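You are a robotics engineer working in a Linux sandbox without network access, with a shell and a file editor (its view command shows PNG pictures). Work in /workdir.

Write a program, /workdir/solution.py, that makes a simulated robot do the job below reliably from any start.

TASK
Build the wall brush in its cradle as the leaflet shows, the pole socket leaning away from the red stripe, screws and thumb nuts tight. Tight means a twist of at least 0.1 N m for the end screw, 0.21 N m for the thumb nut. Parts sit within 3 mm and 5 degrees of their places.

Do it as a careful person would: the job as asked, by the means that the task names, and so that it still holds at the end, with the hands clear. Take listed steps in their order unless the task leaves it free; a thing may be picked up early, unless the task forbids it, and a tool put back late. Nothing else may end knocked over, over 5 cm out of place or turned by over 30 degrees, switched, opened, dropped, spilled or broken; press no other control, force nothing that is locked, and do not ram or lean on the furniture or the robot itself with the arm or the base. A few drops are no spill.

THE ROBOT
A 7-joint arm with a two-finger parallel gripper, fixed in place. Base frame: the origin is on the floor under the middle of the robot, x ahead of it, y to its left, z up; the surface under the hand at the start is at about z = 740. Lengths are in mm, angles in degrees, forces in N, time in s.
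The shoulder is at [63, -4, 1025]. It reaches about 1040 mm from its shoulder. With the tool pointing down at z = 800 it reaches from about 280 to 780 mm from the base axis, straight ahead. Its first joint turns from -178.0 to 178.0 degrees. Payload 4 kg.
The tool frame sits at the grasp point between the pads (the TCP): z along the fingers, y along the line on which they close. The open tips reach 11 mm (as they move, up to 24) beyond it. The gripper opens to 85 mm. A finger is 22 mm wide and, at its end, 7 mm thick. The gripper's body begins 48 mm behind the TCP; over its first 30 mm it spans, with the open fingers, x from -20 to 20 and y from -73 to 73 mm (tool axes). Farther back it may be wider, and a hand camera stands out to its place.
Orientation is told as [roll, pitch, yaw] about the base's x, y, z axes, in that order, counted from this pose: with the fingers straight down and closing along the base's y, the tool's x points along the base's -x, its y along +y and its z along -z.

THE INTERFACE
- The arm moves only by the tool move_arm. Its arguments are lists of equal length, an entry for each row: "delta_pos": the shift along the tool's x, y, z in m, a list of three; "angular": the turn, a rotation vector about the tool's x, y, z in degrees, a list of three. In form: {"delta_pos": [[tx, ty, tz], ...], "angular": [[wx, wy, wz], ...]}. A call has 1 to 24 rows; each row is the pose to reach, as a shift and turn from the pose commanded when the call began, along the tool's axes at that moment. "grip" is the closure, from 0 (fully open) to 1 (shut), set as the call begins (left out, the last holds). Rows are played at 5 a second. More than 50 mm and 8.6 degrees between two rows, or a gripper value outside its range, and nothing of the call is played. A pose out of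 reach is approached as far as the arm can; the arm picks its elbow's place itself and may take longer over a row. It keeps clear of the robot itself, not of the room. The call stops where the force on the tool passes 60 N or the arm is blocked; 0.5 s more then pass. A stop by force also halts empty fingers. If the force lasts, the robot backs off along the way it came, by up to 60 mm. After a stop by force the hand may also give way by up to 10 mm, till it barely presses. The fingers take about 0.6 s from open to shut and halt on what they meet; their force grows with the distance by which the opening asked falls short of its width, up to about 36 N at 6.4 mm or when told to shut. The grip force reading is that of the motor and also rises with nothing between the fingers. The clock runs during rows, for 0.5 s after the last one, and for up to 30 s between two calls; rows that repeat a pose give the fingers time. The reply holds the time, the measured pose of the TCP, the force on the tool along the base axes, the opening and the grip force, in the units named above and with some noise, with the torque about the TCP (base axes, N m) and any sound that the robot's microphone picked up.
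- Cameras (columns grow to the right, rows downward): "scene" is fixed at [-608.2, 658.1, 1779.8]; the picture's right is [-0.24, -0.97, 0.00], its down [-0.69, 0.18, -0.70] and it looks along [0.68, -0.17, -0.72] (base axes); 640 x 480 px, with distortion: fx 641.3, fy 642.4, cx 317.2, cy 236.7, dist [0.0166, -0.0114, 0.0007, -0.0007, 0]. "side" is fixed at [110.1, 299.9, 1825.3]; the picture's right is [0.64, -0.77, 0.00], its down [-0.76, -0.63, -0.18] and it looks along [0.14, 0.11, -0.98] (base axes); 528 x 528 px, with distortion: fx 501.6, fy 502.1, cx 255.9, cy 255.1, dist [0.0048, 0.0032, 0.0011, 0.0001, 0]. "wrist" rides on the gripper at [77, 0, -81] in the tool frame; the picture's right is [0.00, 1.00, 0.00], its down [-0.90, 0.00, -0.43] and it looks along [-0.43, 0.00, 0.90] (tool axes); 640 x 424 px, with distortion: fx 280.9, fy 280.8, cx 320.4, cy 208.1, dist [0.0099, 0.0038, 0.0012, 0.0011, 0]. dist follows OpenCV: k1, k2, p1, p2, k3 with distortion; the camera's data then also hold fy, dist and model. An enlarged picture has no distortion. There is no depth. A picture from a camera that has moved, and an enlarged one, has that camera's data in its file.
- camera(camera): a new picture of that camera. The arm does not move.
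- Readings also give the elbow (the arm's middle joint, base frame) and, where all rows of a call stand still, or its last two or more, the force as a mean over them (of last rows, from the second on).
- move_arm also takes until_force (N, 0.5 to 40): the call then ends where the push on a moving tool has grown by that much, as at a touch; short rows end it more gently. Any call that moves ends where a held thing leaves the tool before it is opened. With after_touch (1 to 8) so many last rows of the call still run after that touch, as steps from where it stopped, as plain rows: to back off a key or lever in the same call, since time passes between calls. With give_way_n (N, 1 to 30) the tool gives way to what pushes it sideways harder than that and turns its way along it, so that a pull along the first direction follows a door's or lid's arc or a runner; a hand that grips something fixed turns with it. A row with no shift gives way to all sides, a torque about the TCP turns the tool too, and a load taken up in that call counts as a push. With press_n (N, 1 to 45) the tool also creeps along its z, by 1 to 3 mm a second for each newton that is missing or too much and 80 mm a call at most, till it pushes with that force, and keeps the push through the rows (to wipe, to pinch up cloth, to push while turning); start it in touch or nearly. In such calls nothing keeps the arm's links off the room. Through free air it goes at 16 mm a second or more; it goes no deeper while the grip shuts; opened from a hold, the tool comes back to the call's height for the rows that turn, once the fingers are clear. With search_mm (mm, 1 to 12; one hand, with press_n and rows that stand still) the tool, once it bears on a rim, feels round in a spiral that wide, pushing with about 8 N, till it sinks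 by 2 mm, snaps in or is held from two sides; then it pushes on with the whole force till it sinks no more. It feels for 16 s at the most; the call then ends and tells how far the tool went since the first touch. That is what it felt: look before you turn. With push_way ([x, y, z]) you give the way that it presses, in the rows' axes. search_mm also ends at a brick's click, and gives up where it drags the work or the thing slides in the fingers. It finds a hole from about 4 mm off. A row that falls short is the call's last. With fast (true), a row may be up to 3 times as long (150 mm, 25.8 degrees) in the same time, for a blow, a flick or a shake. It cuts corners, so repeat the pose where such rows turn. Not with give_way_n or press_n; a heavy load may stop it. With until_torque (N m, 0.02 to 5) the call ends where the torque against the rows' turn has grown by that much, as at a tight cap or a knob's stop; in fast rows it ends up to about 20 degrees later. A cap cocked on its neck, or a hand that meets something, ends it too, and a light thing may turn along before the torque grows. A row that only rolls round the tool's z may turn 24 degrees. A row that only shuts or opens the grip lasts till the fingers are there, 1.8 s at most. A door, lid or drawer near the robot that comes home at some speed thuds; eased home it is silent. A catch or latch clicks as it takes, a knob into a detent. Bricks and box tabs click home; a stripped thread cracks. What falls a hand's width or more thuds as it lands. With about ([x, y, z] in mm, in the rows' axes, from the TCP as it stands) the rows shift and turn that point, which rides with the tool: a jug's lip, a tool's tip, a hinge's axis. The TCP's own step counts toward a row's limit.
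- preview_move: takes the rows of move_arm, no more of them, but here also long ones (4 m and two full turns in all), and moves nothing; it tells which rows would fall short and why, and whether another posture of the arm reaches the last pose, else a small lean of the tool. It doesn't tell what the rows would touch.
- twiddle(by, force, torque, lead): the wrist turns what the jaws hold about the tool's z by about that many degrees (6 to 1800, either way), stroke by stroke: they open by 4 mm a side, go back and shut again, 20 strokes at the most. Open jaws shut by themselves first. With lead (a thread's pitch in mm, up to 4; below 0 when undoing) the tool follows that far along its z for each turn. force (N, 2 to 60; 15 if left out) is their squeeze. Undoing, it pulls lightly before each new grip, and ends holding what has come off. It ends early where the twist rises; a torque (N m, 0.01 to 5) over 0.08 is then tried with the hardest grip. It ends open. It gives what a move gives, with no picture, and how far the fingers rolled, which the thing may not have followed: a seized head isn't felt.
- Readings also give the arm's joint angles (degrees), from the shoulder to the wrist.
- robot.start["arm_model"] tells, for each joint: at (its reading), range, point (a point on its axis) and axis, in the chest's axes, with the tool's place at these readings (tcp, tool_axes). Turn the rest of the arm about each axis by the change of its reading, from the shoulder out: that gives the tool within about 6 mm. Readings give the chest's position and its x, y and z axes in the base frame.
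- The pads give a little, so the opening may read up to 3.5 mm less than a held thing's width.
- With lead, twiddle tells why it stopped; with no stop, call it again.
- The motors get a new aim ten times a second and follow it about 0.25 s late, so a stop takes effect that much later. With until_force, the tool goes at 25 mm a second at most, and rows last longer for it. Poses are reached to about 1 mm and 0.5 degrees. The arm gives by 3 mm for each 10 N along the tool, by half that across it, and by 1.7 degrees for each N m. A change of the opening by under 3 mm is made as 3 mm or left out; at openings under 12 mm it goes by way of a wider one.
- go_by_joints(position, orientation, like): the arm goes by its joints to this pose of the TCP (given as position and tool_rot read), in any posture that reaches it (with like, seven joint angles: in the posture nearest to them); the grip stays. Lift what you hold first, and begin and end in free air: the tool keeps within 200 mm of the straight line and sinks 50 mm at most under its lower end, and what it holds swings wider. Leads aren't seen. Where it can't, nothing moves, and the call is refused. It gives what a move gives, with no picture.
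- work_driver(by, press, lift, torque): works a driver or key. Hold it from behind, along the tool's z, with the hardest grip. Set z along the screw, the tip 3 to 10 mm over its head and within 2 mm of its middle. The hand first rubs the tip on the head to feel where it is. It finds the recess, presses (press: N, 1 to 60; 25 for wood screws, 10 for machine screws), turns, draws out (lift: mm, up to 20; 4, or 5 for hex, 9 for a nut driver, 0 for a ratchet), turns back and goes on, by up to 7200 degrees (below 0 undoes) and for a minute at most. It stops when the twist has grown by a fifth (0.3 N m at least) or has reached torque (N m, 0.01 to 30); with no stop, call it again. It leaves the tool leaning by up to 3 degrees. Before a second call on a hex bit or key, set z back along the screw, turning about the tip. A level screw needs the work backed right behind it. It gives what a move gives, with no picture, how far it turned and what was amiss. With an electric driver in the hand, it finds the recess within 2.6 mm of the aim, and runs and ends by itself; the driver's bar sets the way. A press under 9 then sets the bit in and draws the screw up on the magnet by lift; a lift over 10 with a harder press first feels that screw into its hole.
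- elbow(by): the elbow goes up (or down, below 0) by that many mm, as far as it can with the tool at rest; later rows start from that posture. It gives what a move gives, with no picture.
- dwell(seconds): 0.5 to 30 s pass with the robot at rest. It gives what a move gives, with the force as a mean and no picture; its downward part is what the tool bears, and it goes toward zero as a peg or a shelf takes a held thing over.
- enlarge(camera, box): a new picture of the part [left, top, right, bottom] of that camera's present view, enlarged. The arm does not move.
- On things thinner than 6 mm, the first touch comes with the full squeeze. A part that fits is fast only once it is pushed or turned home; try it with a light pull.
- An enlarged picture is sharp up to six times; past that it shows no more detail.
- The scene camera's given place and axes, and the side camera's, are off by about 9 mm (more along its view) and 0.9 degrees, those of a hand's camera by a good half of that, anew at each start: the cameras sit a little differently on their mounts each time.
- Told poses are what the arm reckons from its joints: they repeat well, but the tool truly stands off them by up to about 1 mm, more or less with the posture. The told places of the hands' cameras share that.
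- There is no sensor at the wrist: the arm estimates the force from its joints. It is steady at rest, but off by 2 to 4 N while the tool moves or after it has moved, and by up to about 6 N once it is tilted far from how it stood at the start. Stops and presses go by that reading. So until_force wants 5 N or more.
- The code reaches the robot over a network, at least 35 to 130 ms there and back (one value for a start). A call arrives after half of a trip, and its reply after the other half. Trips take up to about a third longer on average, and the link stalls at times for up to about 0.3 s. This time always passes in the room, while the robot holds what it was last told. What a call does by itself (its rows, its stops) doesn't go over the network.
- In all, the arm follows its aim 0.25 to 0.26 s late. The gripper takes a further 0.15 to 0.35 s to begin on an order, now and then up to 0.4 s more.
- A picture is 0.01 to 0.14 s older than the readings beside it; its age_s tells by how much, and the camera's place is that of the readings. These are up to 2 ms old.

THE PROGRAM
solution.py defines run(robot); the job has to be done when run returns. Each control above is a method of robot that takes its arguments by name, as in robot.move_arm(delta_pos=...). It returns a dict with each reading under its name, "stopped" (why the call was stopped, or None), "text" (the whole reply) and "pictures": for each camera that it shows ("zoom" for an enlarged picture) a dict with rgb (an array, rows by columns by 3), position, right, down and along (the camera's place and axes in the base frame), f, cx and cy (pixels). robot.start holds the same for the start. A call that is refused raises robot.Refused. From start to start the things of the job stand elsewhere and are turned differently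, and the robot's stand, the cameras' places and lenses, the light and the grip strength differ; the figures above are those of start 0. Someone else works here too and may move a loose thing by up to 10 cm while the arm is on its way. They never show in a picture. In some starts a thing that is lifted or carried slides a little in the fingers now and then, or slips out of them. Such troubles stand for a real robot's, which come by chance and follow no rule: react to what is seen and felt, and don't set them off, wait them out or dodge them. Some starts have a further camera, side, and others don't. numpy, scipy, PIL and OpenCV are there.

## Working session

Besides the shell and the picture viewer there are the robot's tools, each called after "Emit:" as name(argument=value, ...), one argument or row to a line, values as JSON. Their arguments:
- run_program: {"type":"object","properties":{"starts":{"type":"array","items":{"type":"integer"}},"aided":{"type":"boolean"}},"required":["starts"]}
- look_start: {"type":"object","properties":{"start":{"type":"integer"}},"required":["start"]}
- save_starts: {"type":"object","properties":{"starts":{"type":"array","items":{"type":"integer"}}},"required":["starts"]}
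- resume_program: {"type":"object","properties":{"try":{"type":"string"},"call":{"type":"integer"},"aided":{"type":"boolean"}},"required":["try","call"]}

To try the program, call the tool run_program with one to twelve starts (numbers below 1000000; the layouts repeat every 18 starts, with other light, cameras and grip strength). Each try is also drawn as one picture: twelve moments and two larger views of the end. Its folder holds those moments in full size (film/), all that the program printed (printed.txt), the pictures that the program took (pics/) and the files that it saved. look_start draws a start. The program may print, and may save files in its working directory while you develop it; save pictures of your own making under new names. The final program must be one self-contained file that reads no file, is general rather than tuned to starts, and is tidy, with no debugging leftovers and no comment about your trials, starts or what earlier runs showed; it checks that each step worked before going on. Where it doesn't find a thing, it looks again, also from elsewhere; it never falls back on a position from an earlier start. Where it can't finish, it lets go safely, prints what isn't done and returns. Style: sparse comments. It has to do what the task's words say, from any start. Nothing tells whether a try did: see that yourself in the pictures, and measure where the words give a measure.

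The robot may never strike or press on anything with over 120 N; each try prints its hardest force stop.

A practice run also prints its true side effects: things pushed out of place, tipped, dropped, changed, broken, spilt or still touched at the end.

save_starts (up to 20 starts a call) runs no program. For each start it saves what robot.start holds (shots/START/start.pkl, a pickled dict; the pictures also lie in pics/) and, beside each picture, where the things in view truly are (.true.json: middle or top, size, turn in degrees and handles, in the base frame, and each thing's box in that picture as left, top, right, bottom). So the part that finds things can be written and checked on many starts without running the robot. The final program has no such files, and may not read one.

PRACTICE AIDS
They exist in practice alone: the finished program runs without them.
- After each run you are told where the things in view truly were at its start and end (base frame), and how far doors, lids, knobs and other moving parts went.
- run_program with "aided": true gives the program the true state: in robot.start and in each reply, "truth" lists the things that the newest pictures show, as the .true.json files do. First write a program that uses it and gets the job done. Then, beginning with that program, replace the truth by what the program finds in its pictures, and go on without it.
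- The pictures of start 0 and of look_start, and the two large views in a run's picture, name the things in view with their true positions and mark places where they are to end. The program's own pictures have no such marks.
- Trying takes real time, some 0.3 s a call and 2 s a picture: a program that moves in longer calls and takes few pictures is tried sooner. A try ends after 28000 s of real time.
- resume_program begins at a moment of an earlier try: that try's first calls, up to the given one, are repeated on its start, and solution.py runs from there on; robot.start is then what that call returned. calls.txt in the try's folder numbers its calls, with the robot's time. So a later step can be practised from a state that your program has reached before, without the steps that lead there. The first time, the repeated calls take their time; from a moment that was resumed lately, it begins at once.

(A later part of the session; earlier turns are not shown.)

```bash
cd /workdir && cat dev/p3_eye.py dev/p4_parts.py
```

```text
# ---------------------------------------------------------------- pictures

def camera_pose(picture):
    T = shift(*picture['position'])
    u, _, v = np.linalg.svd(np.array([picture['right'], picture['down'], picture['along']]).T)
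    T[:3, :3] = u @ v
    return T


class Eye:
    """The wrist camera: its told mount, the error of that mount, and how it renders the table's colour."""

    def __init__(self, arm):
        self.arm = arm
        self.whole = arm.robot.start['pictures']['wrist']
        self.told_mount = inv(arm.pose) @ camera_pose(self.whole)
        self.error = np.eye(4)
        self.balance = np.ones(3, np.float32)

    @property
    def mount(self):
        return self.told_mount @ self.error

    def pixels(self, points, tool):
        """Where points fall in the whole picture, and how deep they lie."""
        p = apply(inv(tool @ self.mount), points)
        depth = np.maximum(p[:, 2:], 1)
        return p[:, :2] / depth * self.whole['f'] + [self.whole['cx'], self.whole['cy']], depth[:, 0]

    def balance_on(self, views):
        """Scales the colours so that the table, the commonest brown, reads (130, 100, 70)."""
        rgb = np.concatenate([view.rgb[view.unveiled()][::7] for view in views])
        r, g, b = rgb.T
        brown = (r > 1.08 * g) & (r < 1.7 * g) & (r > 1.42 * b) & (g < 2 * b) & (g > 30)
        if brown.sum() < 500:
            raise Trouble('the table was not seen')
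        self.balance = (np.array([130, 100, 70]) / np.median(rgb[brown], 0)).astype(np.float32)

    def look(self, points=None):
        """A picture, enlarged on these points."""
        size = np.array(self.whole['rgb'].shape[1::-1], float)
        middle, half = size / 2, size / 2
        if points is not None:
            seen = np.clip(self.pixels(points, self.arm.pose)[0], 0, size)
            low, high = seen.min(0), seen.max(0)
            half = size / 2 * np.clip(((high - low) / size).max(), 1 / 6, 1)
            middle = np.clip((low + high) / 2, half, size - half)
        edges = [int(round(v)) for v in np.r_[middle - half, middle + half]]
        reply = self.arm.call('enlarge', camera='wrist', box=edges)
        return View(self, reply['pictures']['zoom'], self.arm.opening)


class View:
    def __init__(self, eye, picture, opening):
        self.eye, self.opening = eye, opening
        self.rgb = picture['rgb'].astype(np.float32)
        self.f, self.centre = picture['f'], np.array([picture['cx'], picture['cy']])
        self.tool = camera_pose(picture) @ inv(eye.told_mount)

    @property
    def camera(self):
        return self.tool @ self.eye.mount

    def colours(self):
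        return self.rgb * self.eye.balance

    def open(self):
        return self.unveiled().astype(np.float32)

    def project(self, points):
        p = apply(inv(self.camera), points)
        return p[..., :2] / np.maximum(p[..., 2:], 1) * self.f + self.centre

    def cast(self, pixels, height):
        """The points at this height that the pixels show."""
        camera = self.camera
        rays = np.c_[(np.asarray(pixels, float) - self.centre) / self.f, np.ones(len(pixels))] @ camera[:3, :3].T
        return camera[:3, 3] + rays * ((height - camera[2, 3]) / np.minimum(rays[:, 2], -0.02))[:, None]

    def inside(self, pixels, border=0.0):
        return ((pixels >= border) & (pixels <= np.array(self.rgb.shape[1::-1]) - 1 - border)).all(-1)

    def hand(self):
        return placed(self.tool, finger_boxes(self.opening) + PALM)

    def unveiled(self, boxes=(), grow=2):
        """The pixels that neither the hand nor these boxes cover."""
        mask = np.ones(self.rgb.shape[:2], np.uint8)
        signs = np.array(list(itertools.product((-1, 1), repeat=3)))
        for pose, half in self.hand() + list(boxes):
            corners = apply(pose, signs * (half + grow))
            if (apply(inv(self.camera), corners)[:, 2] > 1).any():
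                cv2.fillConvexPoly(mask, cv2.convexHull(np.clip(self.project(corners), -2e4, 2e4).astype(np.int32)), 0)
        return mask > 0


def sample(image, pixels):
    maps = pixels.reshape(-1, pixels.shape[-2], 2).astype(np.float32)
    out = cv2.remap(image, maps[..., 0], maps[..., 1], cv2.INTER_LINEAR, borderMode=cv2.BORDER_REPLICATE)
    return out.reshape(pixels.shape[:-1] + image.shape[2:])


# ---------------------------------------------------------------- the parts

def tinted(rgb, tint):
    """Which colours are of this tint; the table counts as (130, 100, 70)."""
    r, g, b = np.moveaxis(rgb + 1.0, -1, 0)
    grey = (b > 0.69 * r) & (b < 1.15 * r)
    brown = (b > 0.38 * r) & (b < 0.66 * r) & (r < 1.7 * g)
    return {'red': lambda: (r > 2.1 * g) & (r > 45),
            'blue': lambda: (b > 1.25 * r) & (b > 35),
            'yellow': lambda: (b < 0.53 * g) & (g > 55) & (r < 1.8 * g),
            'white': lambda: grey & (g > 118),
            'dark': lambda: grey & (g < 115),
            'wood': lambda: brown & (g > 122),
            'table': lambda: brown & (g < 135),
            'steel': lambda: np.clip(((g + b) / (r + 7) - 1.25) / 0.35, 0, 1)}[tint]()


def rectangle(length, width, x=0.0, y=0.0):
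    return np.array([[1, 1], [-1, 1], [-1, -1], [1, -1]]) * [length / 2, width / 2] + [x, y]


def circle(diameter, x=0.0, y=0.0):
    return polar(diameter / 2, np.arange(0, 360, 15)).T + [x, y]


class Shape:
    """A kind of part: the tint, height and outlines of its top face, and the boxes that it fills."""

    def __init__(self, name, tint, top, outline, holes=(), boxes=None, period=180, veils=()):
        self.name = name
        self.tint, self.top, self.outline, self.holes, self.period = tint, top, outline, list(holes), period
        low, high = outline.min(0), outline.max(0)
        self.boxes = boxes or [box((low[0], high[0]), (low[1], high[1]), (0, top))]
        self.veils = list(veils)
        self.radius = norm(outline).max()
        points, normals = [], []
        for polygon, sign in [(outline, 1)] + [(hole, -1) for hole in holes]:
            for a, b in zip(polygon, np.roll(polygon, -1, 0)):
                length, along = norm(b - a), unit(b - a)
                steps = [length / 2] if length < 8 else np.linspace(2.5, length - 2.5, int(min(length / 1.8, 45)))
                points += [[*(a + along * s), top] for s in steps]
                normals += [[sign * along[1], -sign * along[0], 0]] * len(steps)
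        self.rim, self.outward = np.array(points), np.array(normals)


SCREW_HOLES, STUDS, WINDOWS = (-136, 136), (-54, 54), (-96, -48, 0, 48, 96)
LEDGE = 40.0
TUBE = shift(z=6) @ turn(x=-25)
TUBE_BOX = placed(TUBE, [box(15, 15, (0, 92))])
STUD_BOXES = [box((x - 4, x + 4), 4, (15, 35)) for x in STUDS]
POST_BOXES = [box((x * 125, x * 159), 34, (0, 49)) for x in (-1, 1)]
BLOCK_BOXES = [box(23, 18, (38, 48)), box(20, 15, (26, 38)), box(18, 13, (0, 26))]
HANDLE_BOX = [box(16, 14, (84, 190))]
SCREW_AXIS = shift(-13, 0, 2.3) @ turn(y=82)  # the lying screw's tip, with z toward its head

CRADLE = Shape('cradle', 'red', 8.4, rectangle(170, 18, y=-34), period=360, veils=POST_BOXES,
               boxes=[box(165, 45, (0, 8))] + POST_BOXES)
FRAME = Shape('frame', 'blue', 12, rectangle(300, 50),
              [rectangle(41, 31, x) for x in WINDOWS] + [circle(6, x) for x in SCREW_HOLES])
BACK = Shape('back', 'blue', 15, rectangle(300, 50), [circle(6.8, x) for x in SCREW_HOLES], veils=STUD_BOXES,
             boxes=[box(150, 25, (0, 15))] + STUD_BOXES)
WHITE = Shape('white block', 'white', 48, rectangle(45.7, 35.7), boxes=BLOCK_BOXES)
BLACK = Shape('black block', 'dark', 48, rectangle(44.6, 34.7), boxes=BLOCK_BOXES)
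YELLOW = Shape('yellow block', 'yellow', 48, rectangle(45.7, 35.7), boxes=BLOCK_BOXES)
SOCKET = Shape('socket', 'white', 7, rectangle(140, 44), [circle(9.6, x) for x in STUDS], period=360,
               veils=TUBE_BOX + [box(19, 21, (6, 24))], boxes=[box(70, 22, (0, 7))] + TUBE_BOX)
NUT = Shape('thumb nut', 'dark', 17, circle(27.6), [circle(9)], period=0)
SCREW = Shape('screw', 'steel', 4.5,
              np.array([[8, 2.3], [-13, 2.3], [-13, -2.3], [8, -2.3], [8, -4.6], [12.5, -4.6], [12.5, 4.6], [8, 4.6]]),
              period=360, boxes=placed(SCREW_AXIS, [box(3, 3, (0, 21)), box(5.5, 5.5, (21, 26))]))
DRIVER = Shape('screwdriver', 'red', 180, circle(28), boxes=HANDLE_BOX + [box(3, 3, (0, 84))], period=0)
TOOL_BLOCK = Shape('tool block', 'wood', 70, rectangle(105, 70), veils=placed(shift(z=6), HANDLE_BOX))
SCREW_BLOCK = Shape('screw block', 'wood', 18, rectangle(80, 36))
REST = Shape('frame rest', 'dark', 12,
             np.array([[85, 9], [-85, 9], [-85, 30], [-95, 30], [-95, -30], [-85, -30], [-85, -9],
                       [85, -9], [85, -30], [95, -30], [95, 30], [85, 30]], float),
             boxes=[box(85, 9, (0, 12)), box((85, 95), 30, (0, 12)), box((-95, -85), 30, (0, 12))])
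LEAFLET = Shape('leaflet', 'white', 8, rectangle(420, 14, y=9), period=360,
                boxes=placed(turn(x=-30), [box(218, (-2, 10), (0, 310))]) + [box(218, (0, 195), (0, 6))])
```

```bash
cd /workdir && cat dev/p5_fit.py dev/p6_chart.py
```

```text
# ---------------------------------------------------------------- finding and fitting

class Plan:
    """A top-down grid over a patch of the table, onto which pictures are laid."""

    def __init__(self, middle, half, cell):
        self.middle, self.cell = middle, cell
        self.xs, self.ys = [np.arange(-h, h + cell / 2, cell) for h in half]

    def points(self, height):
        x, y = np.meshgrid(self.xs, self.ys)
        return apply(self.middle, np.stack([x, y, np.full_like(x, height)], -1))

    def paint(self, views, height, feature):
        """The mean of a feature over the views, steep looks counting most; 0 where nothing was seen."""
        points = self.points(height)
        total, weight = np.zeros((2,) + points.shape[:2], np.float32)
        for view in views:
            pixels, rays = view.project(points), view.camera[:3, 3] - points
            w = view.inside(pixels) * sample(view.open, pixels)
            w = w * np.clip(rays[..., 2] / norm(rays), 0, 1) ** 6
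            total += w * sample(feature(view).astype(np.float32), pixels)
            weight += w
        return total / (weight + 0.01)

    def stencil(self, polygons, holes, yaw, radius):
        size = int((radius + 12) / self.cell)
        image = np.zeros((2 * size + 1,) * 2, np.uint8)
        for value, group in ((255, polygons), (0, holes)):
            for polygon in group:
                corners = polygon @ turn(z=yaw)[:2, :2].T / self.cell + size
                cv2.fillPoly(image, [np.round(corners * 16).astype(np.int32)], value, cv2.LINE_4, 4)
        return image > 0

    def peaks(self, scores, yaws, apart, count):
        """The best places as (score, pose), at least this far apart."""
        best, which = np.max(scores, 0), np.argmax(scores, 0)
        out = []
        for _ in range(count):
            row, col = np.unravel_index(best.argmax(), best.shape)
            pose = self.middle @ shift(self.xs[col], self.ys[row]) @ turn(z=yaws[which[row, col]])
            out.append((float(best[row, col]), pose))
            best[np.hypot(*np.meshgrid(self.xs - self.xs[col], self.ys - self.ys[row])) < apart] = -9
        return out

    def match(self, shape, views, count=1, allowed=True, yaws=None, raised=0.0):
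        """Places where the shape's top face, and not its surroundings, shows its tint."""
        image = self.paint(views, shape.top + raised, lambda view: tinted(view.colours, shape.tint))
        if yaws is None:
            yaws = np.arange(0, shape.period or 1, min(np.degrees(1.5 * self.cell / shape.radius), 12))
        scores = []
        for yaw in yaws:
            face = self.stencil([shape.outline], shape.holes, yaw, shape.radius)
            ring = ~face & (ndimage.distance_transform_edt(~face) * self.cell < 7)
            kernel = (face / face.sum() - (2 if shape is SCREW else 1) * ring / ring.sum()).astype(np.float32)
            scores.append(cv2.filter2D(image, -1, kernel, borderType=cv2.BORDER_REPLICATE) * allowed)
        return [(score, shift(z=raised) @ pose) for score, pose in self.peaks(scores, yaws, 24, count)]


def profiles(view, points, outward, along, reach):
    """Colours on short lines across the edges: line middles, directions, steps and the colours."""
    pixels = view.project(points)
    tangent = unit(view.project(points + 0.3 * along) - pixels)
    normal = tangent[:, ::-1] * [1, -1]
    normal *= np.sign(((view.project(points + 0.3 * outward) - pixels) * normal).sum(1))[:, None]
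    span = int(np.ceil(reach)) + 5
    steps = np.arange(-span, span + 1.0)
    line = pixels[:, None] + steps[:, None] * normal[:, None]
    colours = np.mean([sample(view.colours, line + k * tangent[:, None]) for k in (-2, -1, 0, 1, 2)], 0)
    return pixels, normal, steps, colours


def ridges(colours):
    """How fast the colour changes, where that peaks, and the peak's offset from the step."""
    change = norm(ndimage.gaussian_filter1d(colours, 0.9, axis=1, order=1, mode='nearest'))
    before, after = np.roll(change, 1, 1), np.roll(change, -1, 1)
    peak = (change >= before) & (change > after)
    peak[:, :4] = peak[:, -4:] = False
    return change, peak, np.clip(0.5 * (after - before) / np.maximum(2 * change - before - after, 1e-6), -0.5, 0.5)


def scale_at(view, point):
    """Pixels to the millimetre."""
    return view.f / max(apply(inv(view.camera), point)[2], 30)


def trace(view, shape, pose, reach, veils):
    """Finds the rim of the top face near where the pose puts it: (points, pixels, normals, share found)."""
    points, outward = apply(pose, shape.rim), shape.outward @ pose[:3, :3].T
    eye = view.camera[:3, 3]
    seen = view.inside(view.project(points), 6) & ~hidden(eye, points, view.hand() + placed(pose, shape.veils), 1.2)
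    seen &= ~hidden(eye, points, veils, 0.5)
    if seen.sum() < 4:
        return shape.rim[:0], np.zeros((0, 2)), np.zeros((0, 2)), 0
    points, outward = points[seen], outward[seen]
    pixels, normal, steps, colours = profiles(view, points, outward, np.cross(pose[:3, 2], outward),
                                              max(reach * scale_at(view, points.mean(0)), 2))
    change, peak, offset = ridges(colours)
    within, beyond = np.roll(colours, 3, 1), np.roll(colours, -3, 1)
    contrast = norm(within - beyond) / (norm(within) + 15)
    good = peak & tinted(within, shape.tint) & (contrast > 0.1)
    good &= ~tinted(beyond, shape.tint) | (norm(beyond) < 0.88 * norm(within))
    good &= change > 0.3 * (change * good).max(1, keepdims=True)
    found, first = good.any(1), good.argmax(1)
    pixels = pixels + (steps[first] + offset[np.arange(len(first)), first])[:, None] * normal
    return shape.rim[seen][found], pixels[found], normal[found], len(points)


def misses(view, pose, traced):
    points, pixels, normal, _ = traced
    return ((view.project(apply(pose, points)) - pixels) * normal).sum(1)


def solve(residuals, x, spread, cut, trust):
    """Robust least squares; x is drawn toward 0 by its spread, and residuals beyond cut do not count."""
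    for _ in range(4):
        r = residuals(x)
        J = np.array([(residuals(x + 0.01 * e) - r) / 0.01 for e in np.eye(len(x))]).T
        w = trust * np.clip(1 - (r / cut) ** 2, 0, 1) ** 2
        x = x - np.linalg.solve(J.T @ (J * w[:, None]) + np.diag(spread ** -2.0), J.T @ (w * r) + x / spread ** 2)
    return x


STANDING = (30, 30, 0.05, 0.02, 0.02, 20)
LEANING = (30, 30, 8, 15, 5, 20)


def fit(shape, pose, views, spread=STANDING, reaches=(5, 2.5, 1, 0.6), veils=(), held=False):
    """Refines a pose (in the tool's frame if held); returns it with the share of the rim that bears it out."""
    x, spread = np.zeros(6), np.array(spread, float)
    bases = [view.tool @ pose if held else pose for view in views]
    scales = np.array([scale_at(view, apply(base, [0, 0, shape.top])) for view, base in zip(views, bases)])
    share = 0.0
    for reach in reaches:
        traces = [trace(view, shape, base @ twist(x), reach, veils) for view, base in zip(views, bases)]
        counts = np.array([len(traced[0]) for traced in traces])
        if counts.sum() < 8:
            return pose, 0.0

        def residuals(v):
            return np.concatenate([misses(view, base @ twist(v), traced) / scale
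                                   for view, base, traced, scale in zip(views, bases, traces, scales)])

        x = solve(residuals, x, spread, np.repeat(np.maximum(1.3 * reach, 2 / scales), counts),
                  np.repeat(8 / (counts + 10) / (0.12 ** 2 + (0.3 / scales) ** 2), counts))
        close = np.abs(residuals(x)) < np.repeat(np.maximum(0.4, 0.9 / scales), counts)
        share = close.sum() / max(sum(traced[3] for traced in traces), 25)
    return pose @ twist(x), float(share)


def calibrate(eye, views, cradle):
    """Finds the camera's mounting error and the cradle's pose from views of the stripe."""
    spread, x = np.array([6, 6, 6, 1, 1, 1, 30, 30, 0.1, 0.02, 0.02, 10]), np.zeros(12)
    for reach in (14, 8, 4, 2, 1):
        eye.error = twist(x)
        traces = [trace(view, CRADLE, cradle @ twist(x[6:]), reach, ()) for view in views]
        counts = [len(traced[0]) for traced in traces]
        scales = [scale_at(view, cradle[:3, 3]) for view in views]
        ends = np.concatenate([np.abs(traced[0][:, 0]) > 84 for traced in traces])

        def residuals(v):
            eye.error = twist(v)
            return np.concatenate([misses(view, cradle @ twist(v[6:]), traced) / scale
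                                   for view, traced, scale in zip(views, traces, scales)])

        x = solve(residuals, x, spread, 1.5 * reach, np.repeat([30 / (n + 20) for n in counts], counts) * (1 + 3 * ends))
    close = np.abs(residuals(x)) < 0.7
    return cradle @ twist(x[6:]), close.mean() if close[ends].sum() > 8 else 0.0


# ---------------------------------------------------------------- the chart of the table

TABLE_TOP, TALLEST = 740.0, 280.0
SURVEYS = [(560, -90), (620, 90), (500, -90)]
STOCK = {TOOL_BLOCK: 1, BACK: 1, FRAME: 1, SOCKET: 1, YELLOW: 1, WHITE: 2, REST: 1, BLACK: 2, SCREW_BLOCK: 1,
         NUT: 2, SCREW: 2}


class Thing:
    def __init__(self, shape, pose, built=False):
        self.shape, self.pose, self.built = shape, pose, built

    @property
    def boxes(self):
        return placed(self.pose, self.shape.boxes)

    @property
    def place(self):
        return self.pose[:3, 3]


def boxes_of(things):
    return [item for thing in things for item in thing.boxes]


def find_cradle(plan, views):
    """The red stripe that has the cradle's plate beside it."""
    def plated(pose):
        return Plan(pose @ shift(y=8), (110, 25), 4).paint(
            views, 8, lambda view: tinted(view.colours, 'dark') | tinted(view.colours, 'blue')).mean()

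    found = plan.match(CRADLE, views, 3)
    found += [(score, pose @ shift(y=-68) @ turn(z=180)) for score, pose in found]
    score, pose = max(found, key=lambda item: item[0] + plated(item[1]))
    if score < 0.25:
        raise Trouble('the cradle was not seen')
    return pose


def find_leaflet(cradle, views):
    plan = Plan(cradle @ shift(y=250), (420, 150), 4)
    allowed = (np.abs(plan.xs) < 200) & (np.abs(plan.ys) < 110)[:, None]
    return plan.match(LEAFLET, views, 1, allowed, np.arange(-35, 35, 1.5))[0][1]


def find_table(cradle, views):
    """The outline of the table top."""
    plan = Plan(cradle, (750, 450), 5)
    brown = plan.paint(views, 0, lambda view: tinted(view.colours, 'table')) > 0.5
    labels = ndimage.label(ndimage.binary_closing(ndimage.binary_opening(brown), iterations=2))[0]
    largest = labels == np.bincount(labels[labels > 0], minlength=1).argmax()
    return cv2.convexHull(plan.points(0)[largest][:, :2].astype(np.float32))[:, 0]


def inset(outline, points):
    """How far the points lie inside a convex outline."""
    sides = unit(np.roll(outline, -1, 0) - outline)
    inward = sides[:, ::-1] * [-1, 1]
    return (points[..., :2] @ inward.T - (outline * inward).sum(1)).min(-1)


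def steepest(views, point, count=3):
    seen = [view for view in views if view.inside(view.project(point), 8)
            and not hidden(view.camera[:3, 3], point[None], view.hand())[0]]
    return sorted(seen, key=lambda view: unit(point - view.camera[:3, 3])[2])[:count]


def tube_seen(pose, views):
    """How much of the socket's tube shows where this pose puts it."""
    points = apply(pose @ TUBE, [[x, 0, z] for x in (-11, 0, 11) for z in range(35, 85, 5)])
    return np.mean([tinted(sample(view.colours, view.project(points)[None]), 'steel').mean() for view in views])


def refine(shape, pose, views, veils=()):
    """The pose of a loose thing near this one, and a mark from 0 to 1 for how well it is seen there."""
    views = steepest(views, apply(pose, [0, 0, shape.top]))
    if not views:
        return pose, 0.0
    if shape is SCREW:
        cell = max(0.8 / scale_at(views[0], pose[:3, 3]), 0.3)
        plan = Plan(pose, (27, 21), cell)
        allowed = np.hypot(plan.xs, plan.ys[:, None]) < 7
        score, pose = plan.match(SCREW, views, 1, allowed, np.r_[-24:25:2, 168:193:4])[0]
        return pose, score
    if shape is FRAME:
        return fit(shape, pose, views, LEANING, (9, 7, 5, 2.5, 1, 0.6), veils)
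    if shape is SOCKET:
        pose = max(pose, pose @ turn(z=180), key=lambda side: tube_seen(side, views))
    return fit(shape, pose, views, veils=veils)


def spot(shape, plan, views, others, table, count):
    """The likeliest places of this kind of thing, as (mark, pose), best first."""
    points = plan.points(shape.top / 2)
    in_the_way = [thing for thing in others if not (shape is FRAME and thing.shape in (CRADLE, REST))
                  and not (shape is REST and thing.shape is FRAME)]
    allowed = (inset(table, points) > -4) & (distance(points, boxes_of(in_the_way)) > min(shape.radius / 2, 9))
    found = []
    for score, pose in plan.match(shape, views, count + 3, allowed, raised=10.0 * (shape is FRAME)):
        if score > 0.1:
            pose, share = refine(shape, pose, views, boxes_of(others))
            found.append(((score + share) / 2, pose))
    found.sort(key=lambda item: -item[0])
    return [item for i, item in enumerate(found) if all(gap(item[1], better[1])[0] > 12 for better in found[:i])]
```

```bash
cd /workdir && cat dev/p7_bench.py dev/p9_job.py
```

```text
# ---------------------------------------------------------------- looking about

def surround(point, radius):
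    return np.asarray(point) + radius * np.r_[np.eye(3)[:2], -np.eye(3)[:2]]


class Bench:
    """Knows what stands where, moves the hand between these things and looks for them."""

    def __init__(self, robot):
        self.arm = Arm(robot)
        self.eye = Eye(self.arm)
        self.things, self.cradle, self.outline = [], None, None
        self.level, self.unknown = TABLE_TOP, TALLEST
        self.held, self.in_hand = None, None

    def others(self, *without):
        return [thing for thing in self.things if thing is not self.held and thing not in without]

    def obstacles(self, *without, sunk=0.0):
        return boxes_of(self.others(*without)) + [box(3000, 3000, (0, self.level + self.unknown - sunk))]

    def bulk(self):
        """Points on the hand and on what it holds."""
        points = np.r_[finger_points(round(self.arm.opening)), BODY_POINTS]
        if self.held:
            points = np.r_[points, skin(placed(self.in_hand, self.held.shape.boxes), 14)]
        return points

    def travel(self, goal):
        self.arm.travel(goal, self.bulk(), self.obstacles())

    def view_of(self, shape, pose, margin=10.0):
        corners = skin(placed(pose, [(centre, half + margin) for centre, half in shape.boxes]), 40)
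        return self.eye.look(corners)

    def vantage(self, point, away, skip=0):
        """A free pose from which the camera looks steeply down on the point."""
        arm, sight = self.arm, apply(turn(y=-18), UP)
        outward, now = bearing(point - arm.shoulder), yaw_and_lean(arm.pose)[0]
        choices = []
        for spin, out, side in itertools.product(range(-120, 121, 30), range(0, 50, 8), (-12, 0, 12)):
            yaw, lean = outward - 180 + spin, polar(out, outward) + polar(side, outward + 90)
            pose = tool_pose((0, 0, 0), yaw, lean)
            pose[:3, 3] = point - apply(pose, self.eye.mount[:3, 3] + away * sight)
            slant = np.degrees(np.arccos(-(pose[:3, :3] @ sight)[2]))
            choices.append((slant + 0.3 * norm(lean) + 0.06 * abs(wrap(yaw - now)), pose))
        poses = np.array([pose for _, pose in sorted(choices, key=lambda choice: choice[0])])
        points, boxes = self.bulk(), self.obstacles()
        free = (pose for pose in poses[arm.slack(poses) > 3] if arm.clearance(pose, points, boxes)[0] > 25)
        for pose in itertools.islice(free, skip, None):
            return pose
        raise Trouble('there is no place to look from')

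    def survey(self, radius=560.0, side=-90.0):
        """Pictures of the whole table, taken along an arc."""
        arm, views = self.arm, []
        bearings = self.middle + np.linspace(-42, 58, 7) * -np.sign(side)
        if abs(wrap(bearing(arm.pose[:3, 3] - arm.shoulder) - bearings[0])) > 50:
            bearings = bearings[::-1]
        for angle in bearings:
            pose = tool_pose([*(arm.shoulder[:2] + polar(radius, angle)), self.level + 340], angle + side)
            self.travel(pose)
            views.append(self.eye.look(apply(pose, [[160, -350, 340], [160, 350, 340], [-200, 0, 340]])))
        return views

    def get_bearings(self):
        """Finds the cradle, calibrates the camera on its stripe and charts the table."""
        arm, scene = self.arm, self.arm.robot.start['pictures']['scene']
        rgb, camera = scene['rgb'].astype(float), camera_pose(scene)
        rows, cols = np.nonzero((rgb[..., 2] > 1.5 * rgb[..., 0]) & (rgb[..., 2] > 40))
        rays = np.c_[cols - scene['cx'], rows - scene['cy'], np.full(len(rows), scene['f'])] @ camera[:3, :3].T
        blue = camera[:3, 3] + rays * ((self.level + 15 - camera[2, 3]) / rays[:, 2:]) - arm.shoulder
        blue = blue[norm(blue[:, :2]) < 950]
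        self.middle = bearing(np.median(blue, 0) if len(blue) > 50 else arm.pose[:3, 3] - arm.shoulder)
        arm.line(shift(z=max(self.level + 350 - arm.pose[2, 3], 1)) @ arm.pose)
        arm.raise_elbow()
        arm.mend_posture()
        for radius, side in SURVEYS:
            self.things, self.unknown, self.eye.error = [], TALLEST, np.eye(4)
            views = self.survey(radius, side)
            self.eye.balance_on(views)
            plan = Plan(shift(*arm.shoulder[:2], self.level) @ turn(z=self.middle - 90) @ shift(y=560), (600, 380), 3)
            try:
                cradle = find_cradle(plan, views)
                self.things = [Thing(LEAFLET, find_leaflet(cradle, views)),
                               Thing(DRIVER, plan.match(DRIVER, views)[0][1])]
                self.unknown = 100.0
                cradle = self.calibrate(cradle)
            except Trouble as trouble:
                print(f'{trouble}; looking again')
                continue
            self.cradle, self.level = Thing(CRADLE, cradle, built=True), cradle[2, 3]
            self.things, self.unknown = [self.cradle], 0.0
            return self.chart(views)
        raise Trouble('the cradle was not found')

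    def calibrate(self, cradle):
        stripe, views = apply(cradle, [0, -34, 8]), []
        facing = bearing(stripe - self.arm.shoulder) - 180
        for spin, x, y, height in [(135, 0, 0, 160), (90, 0, -140, 160), (90, 0, 140, 160), (45, 0, 0, 160),
                                   (0, -110, 0, 130), (-45, 0, 0, 160), (-90, 0, 0, 260), (-135, 0, 0, 160)]:
            pose = tool_pose(stripe, facing + spin) @ shift(-x, -y, -height)
            if self.arm.slack(pose)[0] > 1 and self.arm.clearance(pose, self.bulk(), self.obstacles())[0] > 15:
                self.travel(pose)
                views.append(self.eye.look(apply(cradle, [[x, y, 8] for x in (-125, 125) for y in (-60, 45)])))
        cradle, share = calibrate(self.eye, views, cradle)
        note('calibrated', untwist(self.eye.error), untwist(cradle), share, len(views))  #dev
        if share < 0.6 or len(views) < 4:
            raise Trouble('the stripe was not seen well')
        return cradle

    def chart(self, views):
        """Replaces what is known of the loose things by what these pictures show."""
        cradle = self.cradle.pose
        self.outline = find_table(cradle, views)
        self.things = [thing for thing in self.things if thing.built or thing is self.held]
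        self.things.append(Thing(LEAFLET, find_leaflet(cradle, views)))
        for shape, count in STOCK.items():
            count -= sum(thing.shape is shape for thing in self.things)
            if count:
                plan = Plan(cradle @ shift(y=-20), (620, 330), 3 if shape.radius > 20 else 2)
                found = spot(shape, plan, views, self.others(), self.outline, count)
                note('chart', shape.name, [round(mark, 2) for mark, _ in found], *[err(shape, pose) for _, pose in found[:count]])  #dev
                for mark, pose in found[:count]:
                    if mark > (0.12 if shape is SCREW else 0.4):
                        self.things.append(Thing(shape, pose))
                        if shape is TOOL_BLOCK and not any(thing.shape is DRIVER for thing in self.things):
                            self.things.append(Thing(DRIVER, pose @ shift(z=6)))

    def sight(self, thing):
        """Looks at a loose thing from here; True if it is about where it was thought to be."""
        view = self.view_of(thing.shape, thing.pose)
        veils = boxes_of([other for other in self.others() if other.pose is not thing.pose])
        pose, mark = refine(thing.shape, thing.pose, [view], veils)
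        note('sight', thing.shape.name, mark, untwist(inv(thing.pose) @ pose), err(thing.shape, pose), show=(view, thing.shape, pose))  #dev
        if mark > 0.45:
            thing.pose = pose
        return mark > 0.45

    def search(self, thing):
        """Looks round the place from which a thing has gone; it is forgotten if it is not there."""
        self.things.remove(thing)
        shape, middle = thing.shape, np.r_[thing.place[:2], self.level]
        for skip in (0, 9):
            self.unknown = 100.0
            try:
                self.travel(self.vantage(middle, 330, skip))
            finally:
                self.unknown = 0.0
            view = self.eye.look(surround(middle, 130 + shape.radius))
            plan = Plan(shift(*middle), [135 + shape.radius] * 2, 3 if shape.radius > 20 else 1.5)
            found = spot(shape, plan, [view], self.others(), self.outline, 1)
            note('search', shape.name, [round(mark, 2) for mark, _ in found])  #dev
            if found and found[0][0] > (0.2 if shape is SCREW else 0.55):
                thing.pose = found[0][1]
                self.things.append(thing)
                return

    def loose(self, shape):
        """The nearest thing of this kind that is not built in yet."""
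        for arc in SURVEYS + [None]:
            found = [thing for thing in self.things if thing.shape is shape and not thing.built]
            if found:
                return min(found, key=lambda thing: norm(thing.place - self.cradle.place))
            if arc:
                self.chart(self.survey(*arc))
        raise Trouble(f'no {shape.name} was found')


# ---------------------------------------------------------------- the job

class Job(Handler):
    def built(self, shape):
        return [thing for thing in self.things if thing.shape is shape and thing.built]

    def remeasure(self, thing, around=None, spread=(2, 2, 0.05, 0.02, 0.02, 0.6)):
        """Fits a built part afresh from where the hand is."""
        view = self.view_of(thing.shape, thing.pose) if around is None else self.eye.look(around)
        veils = boxes_of(self.others(thing, self.cradle))
        if self.held:
            veils += placed(self.arm.pose @ self.in_hand, self.held.shape.boxes)
        pose, share = fit(thing.shape, thing.pose, [view], spread, (4, 2, 1, 0.6), veils)
        note('remeasure', thing.shape.name, share, untwist(inv(thing.pose) @ pose), err(thing.shape, pose), show=(view, thing.shape, pose))  #dev
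        if share > 0.4:
            thing.pose = pose
        return share > 0.4

    def alike(self, shape, pose, like):
        return min(turned(shape, pose), key=lambda other: gap(other, like)[1])

    def lay_frame(self):
        target = self.take(FRAME, turned(FRAME, self.cradle.pose @ shift(z=LEDGE)))
        self.travel(self.tool_for(shift(z=26) @ target))
        self.check_hold()
        self.seat(target, 12)
        frame = self.release(self.cradle.pose @ shift(z=LEDGE))
        frame.built = True
        self.remeasure(frame)

    def set_block(self, shape, x):
        frame = self.built(FRAME)[0]
        target = self.take(shape, turned(shape, frame.pose @ shift(x, 0, 12 - 38)))
        self.travel(self.tool_for(shift(z=62) @ target))
        self.arm.line(self.tool_for(shift(z=50) @ target))
        self.check_hold()
        self.remeasure(frame, surround(apply(frame.pose, [x, 0, 12]), 80))
        target = self.alike(shape, frame.pose @ shift(x, 0, 12 - 38), target)
        self.arm.settle(self.tool_for(shift(z=42) @ target), 0.9)
        if self.arm.line(self.tool_for(shift(z=19) @ target), step=3, until_force=8):
            raise Trouble('the bristles missed the window')
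        self.seat(target, 15)
        block = self.release(target)
        block.built = True
        self.remeasure(block)

    def lay_back(self):
        frame = self.built(FRAME)[0]
        target = self.take(BACK, turned(BACK, frame.pose @ shift(z=12)))
        self.travel(self.tool_for(shift(z=30) @ target))
        self.check_hold()
        self.seat(target, 13)
        back = self.release(frame.pose @ shift(z=12))
        back.built = True
        self.travel(self.vantage(back.place, 280))
        self.remeasure(back)

    def steps(self):
        blocks = zip((WHITE, BLACK, YELLOW, BLACK, WHITE), WINDOWS)
        return ([('finding the parts', self.get_bearings), ('the frame', self.lay_frame)]
                + [(f'the {shape.name} at {x}', functools.partial(self.set_block, shape, x)) for shape, x in blocks]
                + [('the back', self.lay_back)])

    def attempt(self, name, step, tries=5):
        for left in reversed(range(tries)):
            try:
                return step()
            except Trouble as trouble:
                print(f'{name}: {trouble}')
                note('TROUBLE', name, trouble)  #dev
                if not left:
                    raise
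                self.recover()
```

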